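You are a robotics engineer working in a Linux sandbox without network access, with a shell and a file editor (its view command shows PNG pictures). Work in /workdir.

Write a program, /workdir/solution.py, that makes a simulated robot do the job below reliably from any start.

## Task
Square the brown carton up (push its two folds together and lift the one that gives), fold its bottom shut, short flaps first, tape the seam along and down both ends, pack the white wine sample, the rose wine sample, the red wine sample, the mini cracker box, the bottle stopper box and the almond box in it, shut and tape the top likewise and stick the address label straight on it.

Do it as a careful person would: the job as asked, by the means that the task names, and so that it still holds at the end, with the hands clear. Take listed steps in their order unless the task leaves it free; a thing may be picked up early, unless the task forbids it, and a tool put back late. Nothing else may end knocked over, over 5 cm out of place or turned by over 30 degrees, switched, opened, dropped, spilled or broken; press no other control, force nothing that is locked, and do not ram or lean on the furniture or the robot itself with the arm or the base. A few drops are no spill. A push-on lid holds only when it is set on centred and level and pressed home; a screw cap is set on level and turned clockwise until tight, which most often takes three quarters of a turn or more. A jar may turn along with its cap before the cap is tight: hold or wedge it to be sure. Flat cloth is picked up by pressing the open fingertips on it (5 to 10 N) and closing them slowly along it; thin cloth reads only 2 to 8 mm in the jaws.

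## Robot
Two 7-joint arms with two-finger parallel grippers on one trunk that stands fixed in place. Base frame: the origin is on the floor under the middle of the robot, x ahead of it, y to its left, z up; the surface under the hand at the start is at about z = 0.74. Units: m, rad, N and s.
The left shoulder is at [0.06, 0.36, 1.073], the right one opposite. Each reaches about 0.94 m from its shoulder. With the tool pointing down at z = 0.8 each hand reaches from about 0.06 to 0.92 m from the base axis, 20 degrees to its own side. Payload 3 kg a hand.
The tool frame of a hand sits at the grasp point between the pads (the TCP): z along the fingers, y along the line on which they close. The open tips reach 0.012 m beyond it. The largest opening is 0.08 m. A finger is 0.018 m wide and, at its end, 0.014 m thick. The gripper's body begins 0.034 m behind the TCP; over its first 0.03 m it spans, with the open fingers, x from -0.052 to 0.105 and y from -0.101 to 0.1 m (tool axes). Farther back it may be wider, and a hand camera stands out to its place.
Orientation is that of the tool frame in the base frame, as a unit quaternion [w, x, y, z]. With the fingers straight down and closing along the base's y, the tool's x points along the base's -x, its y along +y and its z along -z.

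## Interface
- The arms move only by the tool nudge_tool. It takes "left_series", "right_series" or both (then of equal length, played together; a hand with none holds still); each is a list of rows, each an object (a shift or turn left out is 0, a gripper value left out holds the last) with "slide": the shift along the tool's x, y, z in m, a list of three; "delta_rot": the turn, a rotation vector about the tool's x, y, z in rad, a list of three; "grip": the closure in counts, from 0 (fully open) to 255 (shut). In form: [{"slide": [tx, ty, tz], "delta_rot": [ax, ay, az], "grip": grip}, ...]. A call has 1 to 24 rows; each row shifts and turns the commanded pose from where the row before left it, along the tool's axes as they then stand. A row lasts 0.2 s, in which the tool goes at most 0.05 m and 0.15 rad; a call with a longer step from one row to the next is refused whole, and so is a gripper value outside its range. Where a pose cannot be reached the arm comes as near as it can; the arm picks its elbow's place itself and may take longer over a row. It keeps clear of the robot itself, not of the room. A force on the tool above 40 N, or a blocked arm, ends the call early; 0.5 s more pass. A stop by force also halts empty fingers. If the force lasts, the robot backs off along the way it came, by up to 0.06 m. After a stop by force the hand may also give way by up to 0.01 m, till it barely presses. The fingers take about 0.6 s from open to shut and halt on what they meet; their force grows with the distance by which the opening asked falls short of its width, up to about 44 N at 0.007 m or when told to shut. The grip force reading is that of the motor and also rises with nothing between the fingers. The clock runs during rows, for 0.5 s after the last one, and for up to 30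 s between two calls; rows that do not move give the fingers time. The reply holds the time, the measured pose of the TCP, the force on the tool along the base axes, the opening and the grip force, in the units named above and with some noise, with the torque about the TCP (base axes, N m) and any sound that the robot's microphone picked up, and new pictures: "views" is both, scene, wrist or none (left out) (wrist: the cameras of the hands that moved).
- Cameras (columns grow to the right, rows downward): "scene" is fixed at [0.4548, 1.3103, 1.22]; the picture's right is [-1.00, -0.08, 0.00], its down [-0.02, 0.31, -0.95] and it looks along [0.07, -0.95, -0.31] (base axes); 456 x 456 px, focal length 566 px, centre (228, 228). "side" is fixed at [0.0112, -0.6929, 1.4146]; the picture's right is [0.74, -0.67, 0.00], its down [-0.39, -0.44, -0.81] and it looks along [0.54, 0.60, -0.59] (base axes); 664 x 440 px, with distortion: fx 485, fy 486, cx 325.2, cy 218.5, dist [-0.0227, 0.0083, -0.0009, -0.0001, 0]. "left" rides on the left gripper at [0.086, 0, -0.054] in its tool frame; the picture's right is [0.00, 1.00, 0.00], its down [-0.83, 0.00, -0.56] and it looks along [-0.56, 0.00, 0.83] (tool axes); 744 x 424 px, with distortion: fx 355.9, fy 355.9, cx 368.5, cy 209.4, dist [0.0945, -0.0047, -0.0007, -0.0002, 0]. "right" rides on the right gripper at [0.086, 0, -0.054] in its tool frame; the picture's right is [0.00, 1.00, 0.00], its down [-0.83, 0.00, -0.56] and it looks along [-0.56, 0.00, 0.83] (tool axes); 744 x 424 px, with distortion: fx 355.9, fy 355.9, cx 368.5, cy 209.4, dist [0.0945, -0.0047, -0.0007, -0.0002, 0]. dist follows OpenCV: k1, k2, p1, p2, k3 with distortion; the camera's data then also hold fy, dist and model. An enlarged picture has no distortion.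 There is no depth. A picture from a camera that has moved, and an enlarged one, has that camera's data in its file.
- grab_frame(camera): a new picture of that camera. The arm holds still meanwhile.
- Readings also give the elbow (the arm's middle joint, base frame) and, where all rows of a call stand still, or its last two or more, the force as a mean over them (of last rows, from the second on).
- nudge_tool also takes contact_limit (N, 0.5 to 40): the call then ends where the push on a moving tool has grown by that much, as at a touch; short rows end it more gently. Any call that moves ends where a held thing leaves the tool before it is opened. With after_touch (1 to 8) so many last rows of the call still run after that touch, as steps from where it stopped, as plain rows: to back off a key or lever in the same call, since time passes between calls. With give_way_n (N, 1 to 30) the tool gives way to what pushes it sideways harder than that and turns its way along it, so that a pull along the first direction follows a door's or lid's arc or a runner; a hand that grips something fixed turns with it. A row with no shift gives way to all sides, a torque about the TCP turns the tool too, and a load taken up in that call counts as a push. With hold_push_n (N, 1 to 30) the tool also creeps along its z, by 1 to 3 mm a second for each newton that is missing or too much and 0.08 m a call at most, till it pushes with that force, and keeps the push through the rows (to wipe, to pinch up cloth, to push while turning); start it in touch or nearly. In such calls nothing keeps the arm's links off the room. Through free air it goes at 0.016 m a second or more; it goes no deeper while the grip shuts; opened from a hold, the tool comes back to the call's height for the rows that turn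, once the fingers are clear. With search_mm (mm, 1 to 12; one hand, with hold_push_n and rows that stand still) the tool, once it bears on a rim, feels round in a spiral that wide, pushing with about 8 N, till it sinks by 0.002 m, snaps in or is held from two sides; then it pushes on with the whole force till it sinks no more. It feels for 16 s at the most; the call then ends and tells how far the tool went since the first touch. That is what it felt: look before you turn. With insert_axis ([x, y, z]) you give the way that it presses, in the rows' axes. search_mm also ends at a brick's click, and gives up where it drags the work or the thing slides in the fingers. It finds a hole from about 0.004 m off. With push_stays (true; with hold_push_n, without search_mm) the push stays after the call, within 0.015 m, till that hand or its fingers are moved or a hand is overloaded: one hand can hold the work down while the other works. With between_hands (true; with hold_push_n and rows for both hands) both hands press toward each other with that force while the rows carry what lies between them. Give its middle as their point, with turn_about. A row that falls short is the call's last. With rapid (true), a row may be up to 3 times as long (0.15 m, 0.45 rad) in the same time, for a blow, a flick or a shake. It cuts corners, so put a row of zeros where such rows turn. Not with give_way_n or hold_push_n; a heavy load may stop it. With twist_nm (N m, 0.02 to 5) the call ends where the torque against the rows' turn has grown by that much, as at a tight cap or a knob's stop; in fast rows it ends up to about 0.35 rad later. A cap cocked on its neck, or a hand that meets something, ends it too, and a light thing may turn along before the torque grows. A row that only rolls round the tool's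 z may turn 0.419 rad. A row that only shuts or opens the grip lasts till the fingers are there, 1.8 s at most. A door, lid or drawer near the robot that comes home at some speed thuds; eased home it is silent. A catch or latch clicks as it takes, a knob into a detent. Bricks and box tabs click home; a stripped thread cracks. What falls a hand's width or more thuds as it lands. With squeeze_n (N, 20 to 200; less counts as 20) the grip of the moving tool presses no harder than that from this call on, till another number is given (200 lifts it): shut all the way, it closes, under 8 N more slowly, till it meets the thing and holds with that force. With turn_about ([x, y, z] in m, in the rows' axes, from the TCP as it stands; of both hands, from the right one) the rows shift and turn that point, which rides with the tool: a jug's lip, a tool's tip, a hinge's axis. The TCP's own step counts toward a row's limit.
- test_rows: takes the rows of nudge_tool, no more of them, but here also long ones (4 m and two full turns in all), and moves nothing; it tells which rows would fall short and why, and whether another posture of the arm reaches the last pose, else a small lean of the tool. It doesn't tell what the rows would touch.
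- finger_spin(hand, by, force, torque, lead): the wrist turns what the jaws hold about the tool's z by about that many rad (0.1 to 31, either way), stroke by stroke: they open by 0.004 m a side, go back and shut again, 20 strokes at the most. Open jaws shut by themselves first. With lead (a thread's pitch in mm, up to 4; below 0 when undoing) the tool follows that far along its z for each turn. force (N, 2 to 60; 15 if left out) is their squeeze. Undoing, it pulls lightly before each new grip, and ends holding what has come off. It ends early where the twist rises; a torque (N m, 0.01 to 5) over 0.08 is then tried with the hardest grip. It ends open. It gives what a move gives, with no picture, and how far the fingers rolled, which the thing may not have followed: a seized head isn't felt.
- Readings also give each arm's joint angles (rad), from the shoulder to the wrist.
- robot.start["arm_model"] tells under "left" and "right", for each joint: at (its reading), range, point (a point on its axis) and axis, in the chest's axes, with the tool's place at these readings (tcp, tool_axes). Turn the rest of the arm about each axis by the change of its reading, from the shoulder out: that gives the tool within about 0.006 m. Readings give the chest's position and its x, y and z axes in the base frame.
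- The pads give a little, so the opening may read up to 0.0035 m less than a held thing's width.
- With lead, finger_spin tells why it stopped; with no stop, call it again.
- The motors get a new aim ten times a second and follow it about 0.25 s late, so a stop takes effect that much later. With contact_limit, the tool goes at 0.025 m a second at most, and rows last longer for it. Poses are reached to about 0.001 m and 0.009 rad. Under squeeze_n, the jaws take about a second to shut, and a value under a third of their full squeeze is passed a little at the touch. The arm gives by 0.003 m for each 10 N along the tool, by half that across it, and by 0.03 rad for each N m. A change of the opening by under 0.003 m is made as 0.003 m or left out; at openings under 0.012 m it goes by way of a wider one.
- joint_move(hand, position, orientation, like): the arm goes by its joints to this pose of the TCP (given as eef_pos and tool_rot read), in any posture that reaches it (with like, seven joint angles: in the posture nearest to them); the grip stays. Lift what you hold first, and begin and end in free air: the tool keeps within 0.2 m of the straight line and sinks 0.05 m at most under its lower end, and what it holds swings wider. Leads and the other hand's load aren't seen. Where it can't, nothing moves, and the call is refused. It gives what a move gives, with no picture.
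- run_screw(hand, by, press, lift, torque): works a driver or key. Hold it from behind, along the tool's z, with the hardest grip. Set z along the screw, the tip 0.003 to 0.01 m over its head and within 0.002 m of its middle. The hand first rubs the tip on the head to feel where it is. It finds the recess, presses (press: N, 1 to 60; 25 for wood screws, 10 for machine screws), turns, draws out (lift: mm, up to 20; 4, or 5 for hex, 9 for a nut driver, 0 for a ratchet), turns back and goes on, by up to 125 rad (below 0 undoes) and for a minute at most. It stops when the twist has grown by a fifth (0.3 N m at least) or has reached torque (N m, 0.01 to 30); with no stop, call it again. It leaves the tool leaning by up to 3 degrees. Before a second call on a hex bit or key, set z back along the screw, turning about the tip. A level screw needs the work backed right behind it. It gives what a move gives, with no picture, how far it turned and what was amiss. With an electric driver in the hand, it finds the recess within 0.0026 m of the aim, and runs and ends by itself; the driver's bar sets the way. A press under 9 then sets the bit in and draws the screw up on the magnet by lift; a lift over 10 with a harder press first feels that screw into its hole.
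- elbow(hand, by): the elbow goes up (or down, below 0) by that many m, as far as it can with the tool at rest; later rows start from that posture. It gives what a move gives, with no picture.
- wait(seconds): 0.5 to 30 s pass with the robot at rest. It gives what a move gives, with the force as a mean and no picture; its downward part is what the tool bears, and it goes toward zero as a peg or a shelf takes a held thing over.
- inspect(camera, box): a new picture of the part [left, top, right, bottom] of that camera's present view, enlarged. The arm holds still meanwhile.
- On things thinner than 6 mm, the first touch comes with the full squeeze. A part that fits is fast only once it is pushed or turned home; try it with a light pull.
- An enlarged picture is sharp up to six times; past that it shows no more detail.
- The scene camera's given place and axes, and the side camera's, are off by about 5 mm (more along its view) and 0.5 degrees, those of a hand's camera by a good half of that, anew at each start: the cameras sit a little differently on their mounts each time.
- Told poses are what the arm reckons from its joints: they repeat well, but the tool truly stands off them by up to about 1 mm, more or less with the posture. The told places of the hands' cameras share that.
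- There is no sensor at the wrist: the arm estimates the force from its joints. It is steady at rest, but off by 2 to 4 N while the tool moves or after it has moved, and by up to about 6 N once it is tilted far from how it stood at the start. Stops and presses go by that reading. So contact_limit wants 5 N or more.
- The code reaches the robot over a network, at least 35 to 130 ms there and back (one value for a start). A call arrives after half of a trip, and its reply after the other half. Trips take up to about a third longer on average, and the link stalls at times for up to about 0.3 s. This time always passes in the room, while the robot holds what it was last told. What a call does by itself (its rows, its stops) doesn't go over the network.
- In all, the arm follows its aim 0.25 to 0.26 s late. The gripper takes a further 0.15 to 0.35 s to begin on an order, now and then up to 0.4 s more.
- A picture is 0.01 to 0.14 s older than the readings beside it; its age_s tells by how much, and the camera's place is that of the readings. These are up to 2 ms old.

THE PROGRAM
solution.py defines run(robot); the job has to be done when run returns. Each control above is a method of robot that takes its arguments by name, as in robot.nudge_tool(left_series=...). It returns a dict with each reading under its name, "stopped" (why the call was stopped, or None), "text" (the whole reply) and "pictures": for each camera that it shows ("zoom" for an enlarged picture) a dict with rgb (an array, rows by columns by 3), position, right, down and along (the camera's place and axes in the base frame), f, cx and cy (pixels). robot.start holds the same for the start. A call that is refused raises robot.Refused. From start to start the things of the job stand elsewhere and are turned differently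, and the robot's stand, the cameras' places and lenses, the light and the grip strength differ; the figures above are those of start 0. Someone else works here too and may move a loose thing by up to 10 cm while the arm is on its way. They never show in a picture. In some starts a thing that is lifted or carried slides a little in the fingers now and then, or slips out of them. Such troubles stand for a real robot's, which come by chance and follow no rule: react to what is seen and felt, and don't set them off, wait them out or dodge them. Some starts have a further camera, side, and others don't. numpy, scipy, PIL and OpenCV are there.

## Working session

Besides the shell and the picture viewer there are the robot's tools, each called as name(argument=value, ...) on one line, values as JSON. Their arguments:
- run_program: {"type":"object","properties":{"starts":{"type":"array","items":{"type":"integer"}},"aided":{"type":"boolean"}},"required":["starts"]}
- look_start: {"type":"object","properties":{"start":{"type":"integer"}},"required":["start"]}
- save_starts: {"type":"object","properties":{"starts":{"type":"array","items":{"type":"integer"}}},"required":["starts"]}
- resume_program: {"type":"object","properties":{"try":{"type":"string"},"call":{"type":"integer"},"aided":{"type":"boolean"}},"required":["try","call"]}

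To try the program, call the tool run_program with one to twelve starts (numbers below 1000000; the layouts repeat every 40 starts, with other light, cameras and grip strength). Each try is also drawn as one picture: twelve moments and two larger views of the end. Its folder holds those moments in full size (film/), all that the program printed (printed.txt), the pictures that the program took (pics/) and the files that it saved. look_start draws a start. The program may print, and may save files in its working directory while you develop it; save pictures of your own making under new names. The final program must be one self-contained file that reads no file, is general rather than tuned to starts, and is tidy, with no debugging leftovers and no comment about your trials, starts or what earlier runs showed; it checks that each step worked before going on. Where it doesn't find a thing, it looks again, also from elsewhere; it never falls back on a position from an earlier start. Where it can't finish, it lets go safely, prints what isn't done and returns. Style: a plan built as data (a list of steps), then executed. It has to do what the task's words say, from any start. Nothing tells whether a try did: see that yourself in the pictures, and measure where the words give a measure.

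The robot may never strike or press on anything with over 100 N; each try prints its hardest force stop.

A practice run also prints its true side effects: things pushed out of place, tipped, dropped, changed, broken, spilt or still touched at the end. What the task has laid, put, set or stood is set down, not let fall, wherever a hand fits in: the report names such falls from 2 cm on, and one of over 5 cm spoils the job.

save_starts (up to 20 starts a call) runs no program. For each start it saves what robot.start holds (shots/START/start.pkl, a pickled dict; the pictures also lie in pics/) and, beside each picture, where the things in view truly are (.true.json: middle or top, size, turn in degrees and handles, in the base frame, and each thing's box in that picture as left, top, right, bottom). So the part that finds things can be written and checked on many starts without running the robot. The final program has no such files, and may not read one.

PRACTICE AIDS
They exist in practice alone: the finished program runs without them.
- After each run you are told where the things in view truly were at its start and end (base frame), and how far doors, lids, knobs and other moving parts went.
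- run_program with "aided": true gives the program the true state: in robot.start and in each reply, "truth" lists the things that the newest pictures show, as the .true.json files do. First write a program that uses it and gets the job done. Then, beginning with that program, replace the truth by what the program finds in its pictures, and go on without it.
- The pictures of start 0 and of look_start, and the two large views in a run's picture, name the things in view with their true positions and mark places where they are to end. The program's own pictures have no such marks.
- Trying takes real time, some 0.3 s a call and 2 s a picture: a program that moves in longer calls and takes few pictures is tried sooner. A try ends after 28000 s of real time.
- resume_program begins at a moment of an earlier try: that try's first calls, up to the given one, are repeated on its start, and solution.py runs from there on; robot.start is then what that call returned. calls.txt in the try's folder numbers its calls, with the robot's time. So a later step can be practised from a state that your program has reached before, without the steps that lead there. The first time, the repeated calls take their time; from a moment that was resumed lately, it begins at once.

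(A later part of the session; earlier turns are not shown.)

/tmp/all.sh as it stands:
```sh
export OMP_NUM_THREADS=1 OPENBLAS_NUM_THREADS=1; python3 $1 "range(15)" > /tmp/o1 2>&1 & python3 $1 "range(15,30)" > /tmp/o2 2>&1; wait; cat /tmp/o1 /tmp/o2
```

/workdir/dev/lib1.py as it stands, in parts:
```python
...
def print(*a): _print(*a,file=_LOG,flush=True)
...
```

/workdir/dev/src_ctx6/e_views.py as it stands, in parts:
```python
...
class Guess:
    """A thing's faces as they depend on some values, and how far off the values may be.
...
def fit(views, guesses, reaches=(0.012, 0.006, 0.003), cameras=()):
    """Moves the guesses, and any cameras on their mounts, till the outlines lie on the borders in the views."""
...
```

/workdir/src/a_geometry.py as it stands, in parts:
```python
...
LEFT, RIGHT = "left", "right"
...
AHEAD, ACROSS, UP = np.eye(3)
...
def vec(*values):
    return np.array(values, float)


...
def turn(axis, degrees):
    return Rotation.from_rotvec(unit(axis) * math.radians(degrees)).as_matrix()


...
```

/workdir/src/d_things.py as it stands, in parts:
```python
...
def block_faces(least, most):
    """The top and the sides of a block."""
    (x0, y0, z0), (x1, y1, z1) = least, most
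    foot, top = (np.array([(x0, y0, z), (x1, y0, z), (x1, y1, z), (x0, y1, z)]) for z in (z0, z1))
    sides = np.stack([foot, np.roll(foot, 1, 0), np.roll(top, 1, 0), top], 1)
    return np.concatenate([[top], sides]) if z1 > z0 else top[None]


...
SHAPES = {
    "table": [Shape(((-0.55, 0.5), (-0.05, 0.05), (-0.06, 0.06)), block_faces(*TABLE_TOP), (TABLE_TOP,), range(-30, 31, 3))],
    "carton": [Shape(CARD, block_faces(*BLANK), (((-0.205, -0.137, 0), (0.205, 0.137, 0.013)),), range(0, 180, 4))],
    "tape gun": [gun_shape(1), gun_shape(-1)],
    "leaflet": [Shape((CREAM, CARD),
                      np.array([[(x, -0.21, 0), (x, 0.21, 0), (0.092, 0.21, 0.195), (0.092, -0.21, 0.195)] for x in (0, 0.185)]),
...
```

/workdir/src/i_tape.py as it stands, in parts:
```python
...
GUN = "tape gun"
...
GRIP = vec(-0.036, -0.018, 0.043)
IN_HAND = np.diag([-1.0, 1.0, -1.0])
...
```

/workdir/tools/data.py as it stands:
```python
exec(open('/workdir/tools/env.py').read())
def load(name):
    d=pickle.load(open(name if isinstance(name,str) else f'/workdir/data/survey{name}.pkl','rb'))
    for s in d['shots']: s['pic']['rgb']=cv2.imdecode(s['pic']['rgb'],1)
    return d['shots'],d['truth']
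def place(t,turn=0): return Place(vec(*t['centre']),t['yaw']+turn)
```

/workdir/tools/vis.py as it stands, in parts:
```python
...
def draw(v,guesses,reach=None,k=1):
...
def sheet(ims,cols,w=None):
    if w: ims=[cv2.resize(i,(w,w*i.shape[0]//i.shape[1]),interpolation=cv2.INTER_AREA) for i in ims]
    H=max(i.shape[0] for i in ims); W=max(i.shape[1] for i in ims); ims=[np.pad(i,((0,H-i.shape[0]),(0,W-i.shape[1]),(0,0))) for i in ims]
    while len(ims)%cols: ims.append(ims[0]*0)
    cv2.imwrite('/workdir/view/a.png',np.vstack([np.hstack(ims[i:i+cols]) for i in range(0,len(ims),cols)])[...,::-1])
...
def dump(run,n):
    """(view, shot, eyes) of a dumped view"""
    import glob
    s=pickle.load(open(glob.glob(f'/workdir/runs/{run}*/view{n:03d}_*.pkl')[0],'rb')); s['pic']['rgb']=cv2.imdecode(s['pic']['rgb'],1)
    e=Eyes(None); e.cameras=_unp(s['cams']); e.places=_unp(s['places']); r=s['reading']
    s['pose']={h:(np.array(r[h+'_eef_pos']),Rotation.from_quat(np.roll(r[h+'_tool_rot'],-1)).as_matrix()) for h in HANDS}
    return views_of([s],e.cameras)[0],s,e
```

resume_program(try="064_start47", call=135, aided=true)

```text
start 47: the program ran to its end; ended at 495 s after 103 calls; force stops 0; side effects: none; picture: runs/068_start47/film.png
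truly, at the start (base frame, m): brown carton middle [0.593, 0.025, 0.742], turned -100.0 degrees; white wine sample middle [0.623, 0.329, 0.758], turned -35.0 degrees; brown carton inside top [0.549, 0.032, 0.828], turned -100.0 degrees; rose wine sample middle [0.821, -0.024, 0.758], turned 86.0 degrees; red wine sample middle [0.719, 0.226, 0.758], turned 1.0 degrees; mini cracker box middle [0.539, 0.413, 0.757], turned 88.0 degrees; bottle stopper box middle [0.423, 0.128, 0.756], turned 70.0 degrees; almond box middle [0.734, 0.352, 0.755], turned 167.0 degrees; address label middle [0.539, -0.576, 0.815], turned -90.0 degrees; brown carton back top flap middle [0.655, -0.159, 0.752], turned to 0.0 degrees (shut 90.0, open 0.0); brown carton right top flap middle [0.645, -0.193, 0.745], turned to -0.0 degrees (shut 90.0, open 0.0); brown carton back wall middle [0.563, -0.143, 0.752], turned to 178.0 degrees (shut 90.0, open 0.0); brown carton right wall middle [0.557, -0.177, 0.745], turned to 2.0 degrees (shut 90.0, open 0.0); brown carton back bottom flap middle [0.471, -0.126, 0.752], turned to 0.0 degrees (shut 90.0, open 0.0); brown carton right bottom flap middle [0.468, -0.161, 0.745], turned to -0.0 degrees (shut 90.0, open 0.0); brown carton front top flap middle [0.686, 0.008, 0.742], turned to 0.0 degrees (shut 90.0, open 0.0)
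truly, at the end (base frame, m): brown carton middle [0.542, 0.189, 0.792], turned 1.0 degrees; white wine sample middle [0.613, 0.083, 0.765], turned 90.0 degrees; brown carton inside top [0.544, 0.102, 0.748], turned 1.0 degrees; rose wine sample middle [0.801, 0.249, 0.758], turned 89.0 degrees; red wine sample middle [0.719, 0.226, 0.758], turned 1.0 degrees; mini cracker box middle [0.539, 0.413, 0.757], turned 88.0 degrees; bottle stopper box middle [0.441, 0.278, 0.756], turned 89.0 degrees; almond box middle [0.734, 0.352, 0.755], turned 167.0 degrees; address label middle [0.539, -0.576, 0.815], turned -90.0 degrees; brown carton right top flap middle [0.666, 0.105, 0.882], turned to -0.0 degrees (shut 90.0, open 0.0); brown carton back top flap middle [0.546, 0.015, 0.886], turned to -0.0 degrees (shut 90.0, open 0.0); brown carton front top flap middle [0.542, 0.189, 0.886], turned to -0.7 degrees (shut 90.0, open 0.0); brown carton right wall middle [0.666, 0.104, 0.792], turned to 89.8 degrees (shut 90.0, open 0.0); brown carton left top flap middle [0.422, 0.099, 0.882], turned to 0.1 degrees (shut 90.0, open 0.0); brown carton back wall middle [0.546, 0.015, 0.792], turned to 90.2 degrees (shut 90.0, open 0.0); brown carton right bottom flap middle [0.622, 0.104, 0.746], turned to 89.9 degrees (shut 90.0, open 0.0)
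truly, parts that move: brown carton back top flap turns from 90 (shut) to 0 (open) degrees: 0 at the start, 0 to 0.6 on the way, -0 at the end; brown carton right top flap turns from 90 (shut) to 0 (open) degrees: -0 at the start, -0 to -0 on the way, -0 at the end; brown carton back wall turns from 90 (shut) to 0 (open) degrees: 178 at the start, 45 to 178 on the way, 90.2 at the end; brown carton right wall turns from 90 (shut) to 0 (open) degrees: 2 at the start, 2 to 135 on the way, 89.8 at the end; brown carton back bottom flap turns from 90 (shut) to 0 (open) degrees: 0 at the start, -2.8 to 90.3 on the way, 90.1 at the end; brown carton right bottom flap turns from 90 (shut) to 0 (open) degrees: -0 at the start, -0 to 119.3 on the way, 89.9 at the end; brown carton front top flap turns from 90 (shut) to 0 (open) degrees: 0 at the start, -0.7 to 1.6 on the way, -0.7 at the end; brown carton left top flap turns from 90 (shut) to 0 (open) degrees: 0 at the start, 0 to 0.1 on the way, 0.1 at the end
```

```bash
cd /workdir && grep -v '^\.' runs/$(ls runs | tail -1)/log.txt | grep -v ' jm ' | cut -c1-150
```

```text
== tape
    CMP tape gun [ 0.571 -0.407] -3 err [ 1 -1] 0.2 
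 313.1 l [0.516 0.104 0.941] e [1 0 6] 0.01 F [ 0 -1 12] w0.079  
 315.3 l [0.516 0.104 0.941] e [1 0 6] 0.01 F [ 0 -1 12] w0.079  
 320.7 l [0.516 0.104 0.941] e [1 0 6] 0.01 F [ 1  0 11] w0.079   heard: rip, rip, rip
 320.7 r [0.707 0.085 1.112] e [-1  0  2] 0.01 F [1 0 2] w0.022   heard: rip, rip, rip
 323.7 l [0.516 0.104 0.941] e [1 0 6] 0.01 F [ 1 -1 11] w0.079   heard: rip
 323.7 r [0.661 0.086 1.118] e [-1  0  3] 0.01 F [0 0 4] w0.022   heard: rip
 331.6 l [0.516 0.167 0.944] e [0 0 5] 0.00 F [-1 -2 13] w0.080  
 336.6 l [0.516 0.167 0.944] e [0 0 5] 0.00 F [-1 -2 13] w0.080   heard: rip, rip, rip, rip
 336.6 r [0.301 0.096 1.081] e [-1  0  0] 0.00 F [-2  1  1] w0.022   heard: rip, rip, rip, rip
 342.0 l [0.517 0.167 0.944] e [0 0 5] 0.00 F [ 0 -2 13] w0.080   heard: rip, rip
 342.0 r [0.275 0.097 1.009] e [-2  0 -1] 0.01 F [-4  0 -3] w0.022   heard: rip, rip
 343.2 l [0.517 0.167 0.944] e [0 0 5] 0.01 F [ 0 -2 13] w0.080  
 345.6 l [0.517 0.167 0.944] e [1 0 4] 0.01 F [ 2 -2 12] w0.080   heard: snap
 345.6 r [0.319 0.096 1.032] e [-2  0  1] 0.01 F [-7  1 -2] w0.022   heard: snap
 347.4 l [0.517 0.167 0.944] e [1 0 4] 0.01 F [ 2 -2 12] w0.080  
 365.7 r [ 0.535 -0.423  0.783] e [0 0 4] 0.00 F [-1  1 -2] w0.022  row 9 (right hand): the force on the tool changed by as muc
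    carton [ 0.5349  0.1039 -2.3466  0.5602 90.     89.1057 90.     88.6709] 382 0.89 [0. 0.]
    CMP box [0.535 0.104] -2 err [ 0 -1] -0.6 l90 r90 f90 b90 w90 z0.927
== flip
 384.3 l [0.479 0.208 0.89 ] e [1 4 1] 0.01 F [3 9 3] w0.080  
 384.3 r [0.47  0.004 0.888] e [ 0 -4 -1] 0.01 F [ -2 -12   3] w0.080  
 389.6 l [0.583 0.205 0.99 ] e [ 2  5 -1] 0.01 F [ 0 10  0] w0.080  
 389.6 r [0.573 0.001 0.99 ] e [ 0 -4 -1] 0.01 F [-1 -9  2] w0.080  
 392.0 l [0.597 0.204 0.935] e [ 2  5 -1] 0.01 F [2 9 0] w0.080  
 392.0 r [0.588 0.    0.936] e [ 0 -3  0] 0.01 F [-2 -9  2] w0.080  
 394.0 l [0.597 0.205 0.924] e [1 5 2] 0.01 F [1 8 8] w0.080  
 394.0 r [0.589 0.    0.923] e [ 1 -4  2] 0.01 F [-1 -8  7] w0.080  
 402.6 l [0.546 0.206 0.923] e [0 4 0] 0.01 F [ 1 10  2] w0.080  
 402.6 r [0.54  0.002 0.922] e [ 2 -4  0] 0.01 F [  0 -10   2] w0.080  
 408.0 l [0.591 0.202 0.991] e [ 1  4 -1] 0.00 F [ 0 10  3] w0.080  
 408.0 r [ 0.592 -0.002  0.991] e [ 2 -4 -1] 0.00 F [ 0 -9 -1] w0.080  
 410.9 l [0.59  0.202 0.841] e [ 0  4 -1] 0.01 F [ 1 10  3] w0.080  
 410.9 r [ 0.592 -0.002  0.841] e [ 1 -4 -1] 0.00 F [-1 -9  1] w0.080  
 412.9 l [0.59  0.202 0.83 ] e [0 5 2] 0.01 F [ 0  7 10] w0.080  
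 412.9 r [ 0.592 -0.002  0.83 ] e [ 2 -4  2] 0.01 F [ -2 -10   7] w0.080  
    carton [ 0.5322  0.0999  0.7114  0.2469  0.1114  1.4937  0.255  -0.0845] 383 0.97 [0. 0.]
    CMP box [0.532 0.1  ] 1 err [1 0] 0.7 l0 r-0 f2 b-0 w90 z0.843
== pack0
    Hold(hand='left', end=-1, offset=0.005, pitch=0, roll=0, margin=0.011)
    CMP white wine sample [0.623 0.328] 145 err [ 0 -1] -0.1 
    carton [0.5331 0.1022 0.3223 0.025  0.36   1.7276 0.3037 5.4538] 175 0.97 [0. 0.]
    CMP box [0.533 0.102] 0 err [2 2] 0.3 l0 r-0 f2 b-0 w90 z0.843
    IN whi 79,-19,25 y0 t0
== pack1
    Hold(hand='left', end=-1, offset=0.005, pitch=0, roll=0, margin=0.011)
    CMP rose wine sample [0.837 0.226] 89 err [ 0 -1] 0.7 
 494.6 l [0.794 0.254 1.055] e [ 1 -1 -5] 0.01 F [-1  0  0] w0.020  row 12 (left hand): the held thing left the tool; the comma heard: thud
TROUBLE stopped in row 12 (left hand): the held thing left the tool; the commanded pose is now the measured one @['pack:1377', 'take_item:1368', 'move
```

```bash
cd /workdir && ls runs/068_start47/view* | xargs -n1 basename | tr '\n' ' '; python3 - <<'E'
exec(open('/workdir/tools/vis.py').read())
ims=[dump('068',n)[0].picture['rgb'] for n in (1,2,3,4,5,7)]
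sheet(ims,2)
E
```

```text
view001_tape_r.pkl view002_tape_r.pkl view003_tape_l.pkl view004_tape_r.pkl view005_tape_l.pkl view006_tape_r.pkl view007_tape_r.pkl view008_tape_l.pkl view009_tape_r.pkl view010_flip_l.pkl view011_flip_r.pkl view012_pack0_l.pkl view013_pack0_l.pkl view014_pack0_r.pkl view015_pack0_l.pkl view016_pack1_l.pkl view017_pack1_l.pkl 
```

View /workdir/view/a.png

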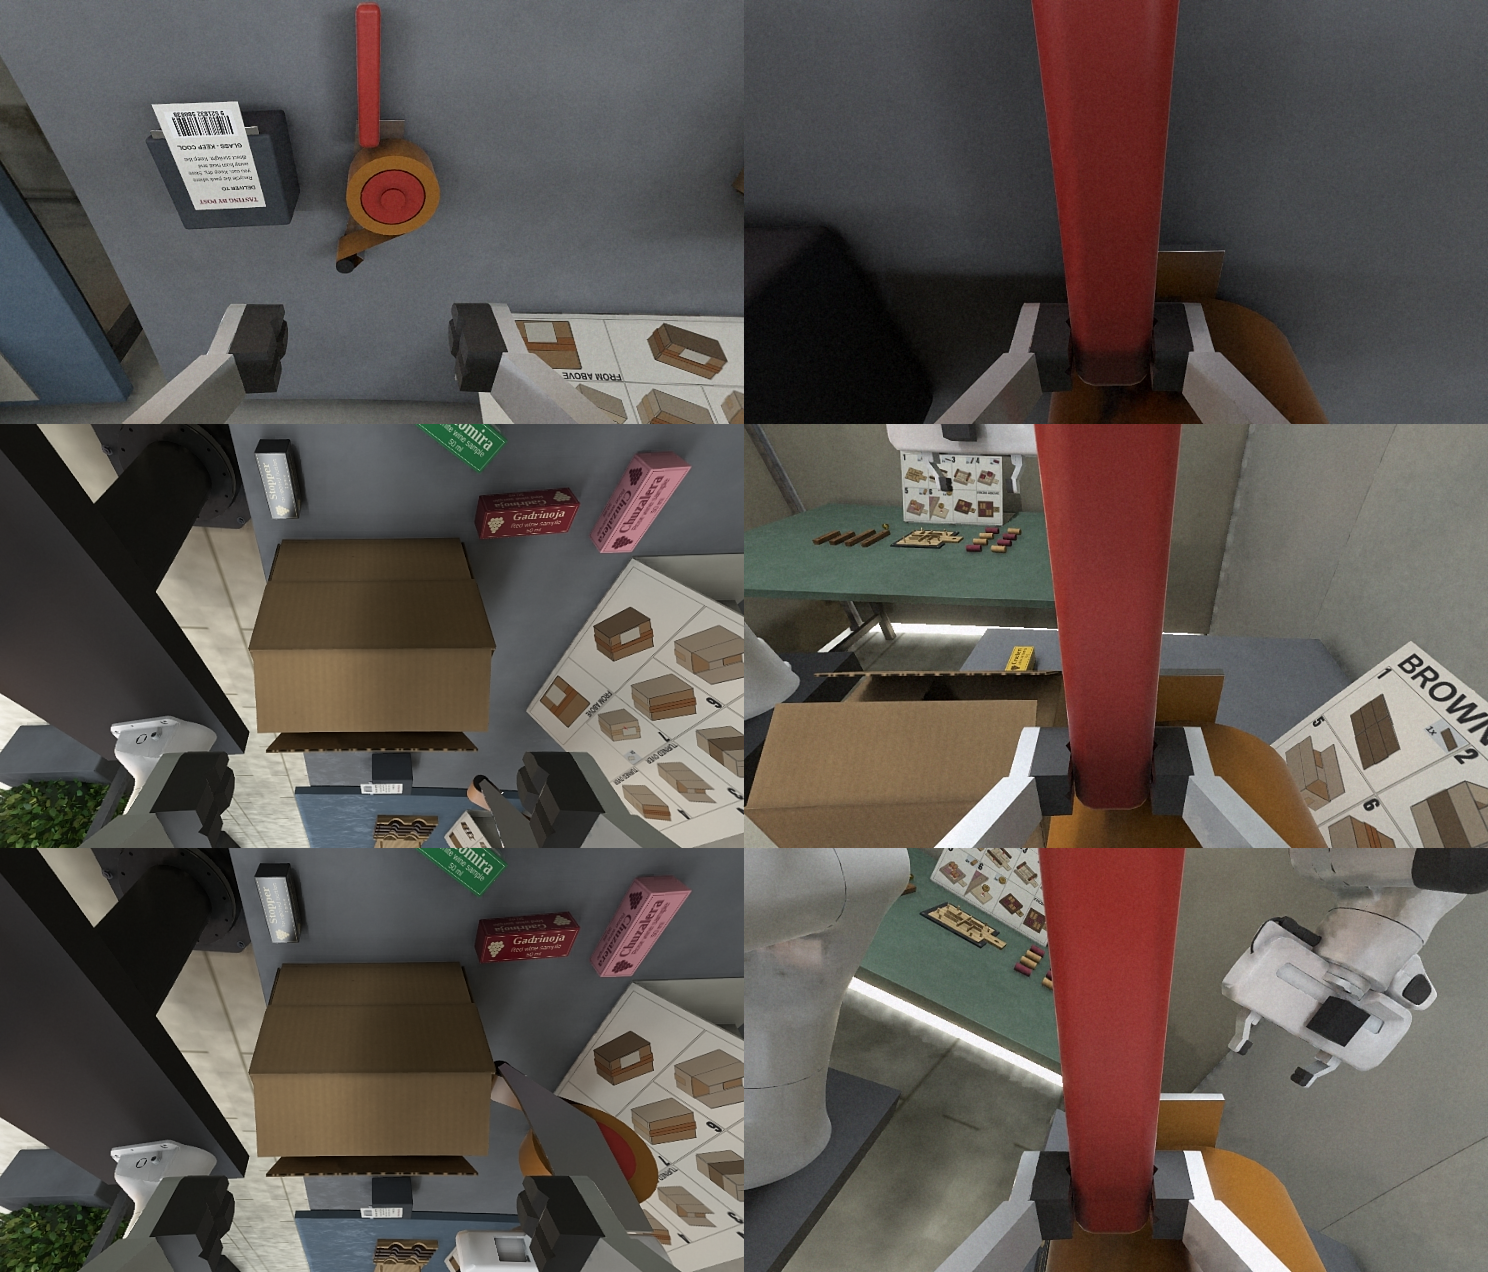

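```bash
cd /workdir
sh /tmp/all.sh /tmp/p3.py | cut -c1-170; python3 - <<'E'
exec(open('/workdir/tools/vis.py').read())
sheet([cv2.imread(f'/tmp/lay{n}.png') for n in (3,14,24,25,29,28)],3)
E
```

```text
0 2+1s 0.53 0.16 0 (0.02) 0.56 0.08 -100 (0.09) fix 0.050 whi ros []
1 4+2s 0.53 0.10 0 (0.06) 0.58 -0.02 -100 (0.09) fix 0.050 whi red ros []
2 2+3s 0.55 0.10 0 (0.02) 0.56 0.04 -100 (0.04) fix 0.050 alm/0/-15 bot/-15/0 []
3 3+1s 0.53 0.12 5 (0.01) 0.56 0.12 -90 (0.37) fix 0.050 red []
4 2+1s 0.55 0.10 0 (0.02) 0.60 -0.02 -80 (0.04) fix 0.050 alm []
5 2+4s 0.57 0.16 0 (0.06) 0.58 0.10 -80 (0.05) fix 0.050 red/-15/-15 []
6 2+3s 0.53 0.08 0 (0.01) 0.56 0.04 -90 (0.06) fix 0.050 whi ros []
7 2+2s 0.53 0.10 0 (0.02) 0.58 -0.04 -100 (0.03) fix 0.050 ros/15/-15 bot []
8 3+1s 0.53 0.10 0 (0.00) 0.52 0.14 -90 (0.09) fix 0.050 whi []
9 3+3s 0.53 0.10 0 (0.00) 0.52 0.14 -90 (0.12) fix 0.034 whi ros/-15/0 bot []
10 2+0s 0.53 0.10 0 (0.00) 0.62 0.10 -70 (0.07) fix 0.050 []
11 2+2s 0.53 0.10 0 (0.02) 0.58 0.02 -100 (0.04) fix 0.030 whi bot []
12 4+2s 0.53 0.06 0 (0.05) 0.58 -0.02 -90 (0.06) fix 0.013 whi ros alm bot []
13 2+4s 0.53 0.06 -10 (0.06) 0.58 0.02 -90 (0.06) fix 0.050 ros alm bot/0/-15 []
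14 0+5s 0.55 0.22 0 (0.05) 0.58 0.04 -80 (0.43) fix 0.041 [] GUN there is no room for the tape gun
15 2+2s 0.57 0.16 0 (0.06) 0.62 0.06 -90 (0.07) fix 0.050 min whi ros []
16 3+2s 0.53 0.10 0 (0.00) 0.58 0.04 -70 (0.06) fix 0.050 min/-15/0 bot []
17 2+1s 0.55 0.10 0 (0.02) 0.58 0.06 -90 (0.04) fix 0.050 min []
18 2+1s 0.55 0.06 -5 (0.06) 0.58 -0.02 -90 (0.03) fix 0.050 whi red ros []
19 3+1s 0.53 0.10 0 (0.00) 0.60 0.10 -80 (0.07) fix 0.032 ros []
20 1+2s 0.57 0.02 0 (0.07) 0.58 -0.06 -90 (0.06) fix 0.050 min red/-15/0 bot []
21 3+2s 0.61 0.10 -5 (0.10) 0.64 0.08 -80 (0.09) fix 0.050 whi ros []
22 3+1s 0.53 0.12 0 (0.02) 0.50 0.14 -80 (0.13) fix 0.050 whi ros alm []
23 3+1s 0.53 0.10 0 (0.00) 0.50 0.06 -90 (0.07) fix 0.050 whi []
24 2+1s 0.53 0.18 -5 (0.05) 0.58 0.12 -70 (0.44) fix 0.050 [] GUN 0.78 -0.14 0
25 2+47s 0.59 0.10 0 (0.10) 0.60 0.00 -90 (0.06) fix 0.050 whi redR! ['red wine sample', 'bottle stopper box']
26 2+2s 0.57 0.16 0 (0.06) 0.60 0.04 -80 (0.05) fix 0.050 red/0/-15 bot []
27 2+10s 0.57 0.02 -5 (0.08) 0.58 0.02 -100 (0.06) fix 0.050 red/-15/-27 ros []
28 2+2s 0.53 0.12 0 (0.02) 0.62 0.00 -90 (0.04) fix 0.050 min ros bot []
29 0+6s 0.55 0.20 0 (0.05) 0.60 0.02 -80 (0.38) fix 0.050 whi [] GUN there is no room for the tape gun
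```

View /workdir/view/a.png

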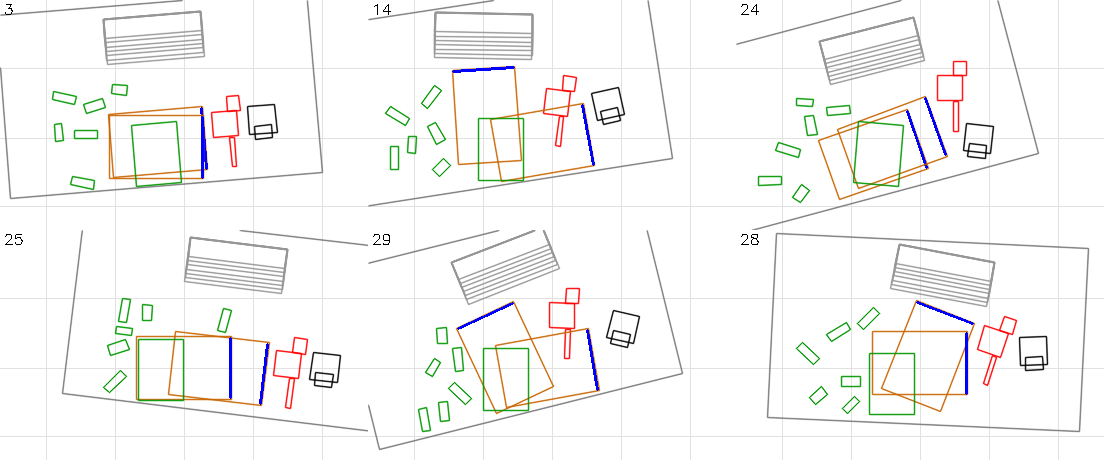

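```bash
cd /workdir && cat > /tmp/h1.py <<'E'
exec(open('/workdir/tools/vis.py').read())
ims=[]
for n in (2,4,6,7):
    v,s,e=dump('068',n); p,R=s['pose'][RIGHT]
    F=(block_faces(*SHAPES[GUN][0].blocks[0])-GRIP)@IN_HAND
    t=s['truth']['red tape gun']
    for hide in (1,0):
      if not hide: v.clear[:]=1
      for v0 in ((0,0,0,0,0),(0.008,0,0.003,5,0),(-0.008,0,-0.003,-5,0)):
        g=Guess(SHAPES[GUN][0].paint,lambda x:(F@(turn(UP,x[4])@turn(ACROSS,x[3])).T+x[:3])@R.T+p,vec(*v0),vec(.01,.003,.005,10,2))
        fit([v],[g],(0.012,0.005,0.002,0.001)); print(n,hide,np.round(g.values*[1000,1000,1000,1,1],1),g.seen,'%.2f'%g.match)
    print('   true centre in hand',np.round((R.T@(vec(*t['centre'])-p)-IN_HAND@(vec(0,0,.029)-GRIP))*1000,1))
    ims.append(draw(v,[g],0.002)[:,230:520])
sheet(ims,4)
E
python3 /tmp/h1.py
```

```text
2 1 [-0.2 -1.1 -1.5 -0.9 -0.2] 50 0.89
2 1 [-0.  -0.9 -1.5 -0.9 -0.4] 54 0.92
2 1 [-0.2 -1.1 -1.5 -0.9 -0.2] 50 0.92
2 0 [ 0.1 -0.9 -1.6 -1.  -0.3] 88 0.77
2 0 [ 9.7 -1.1 -1.3 -0.8 -0.3] 84 0.78
2 0 [ 0.5 -0.9 -1.8 -1.2 -0.3] 90 0.77
   true centre in hand [ 0.8 -0.1 -0.3]
4 1 [-3.1 -0.7 -0.7 -0.5  0.2] 50 1.00
4 1 [ 8.  -0.5  0.2  0.3  0.1] 46 0.83
4 1 [-3.1 -0.7 -0.7 -0.5  0.2] 50 1.00
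4 0 [-8.9 -0.6  2.1  2.   0.1] 90 0.91
4 0 [ 5.1 -0.6  0.9  1.2  0.1] 84 0.64
4 0 [-8.4 -0.6  1.8  1.8  0.2] 90 0.89
   true centre in hand [ 0.2 -0.9 -0.3]
6 1 [-2.  -0.1 -0.9 -0.7 -0.3] 50 0.99
6 1 [ 7.9 -0.4  0.8  0.8 -0.1] 48 0.83
6 1 [-2.  -0.1 -0.9 -0.7 -0.3] 50 0.99
6 0 [-7.5 -0.5  1.8  1.6 -0. ] 90 0.88
6 0 [-7.6 -0.5  1.9  1.7 -0. ] 90 0.91
6 0 [-7.3 -0.4  1.7  1.5 -0. ] 90 0.88
   true centre in hand [ 0.  -0.6 -0.6]
7 1 [-2.1 -0.2 -1.1 -0.9  0.1] 48 1.00
7 1 [ 8.  -0.3  0.1  0.2  0.2] 50 0.80
7 1 [-2.  -0.2 -1.1 -0.9  0.1] 48 1.00
7 0 [-4.  -0.4 -0.   0.   0.3] 92 0.89
7 0 [-4.5 -0.3  0.2  0.2  0.2] 92 0.87
7 0 [-3.9 -0.4 -0.1  0.   0.3] 92 0.89
   true centre in hand [-0.4 -1.  -0.1]
```

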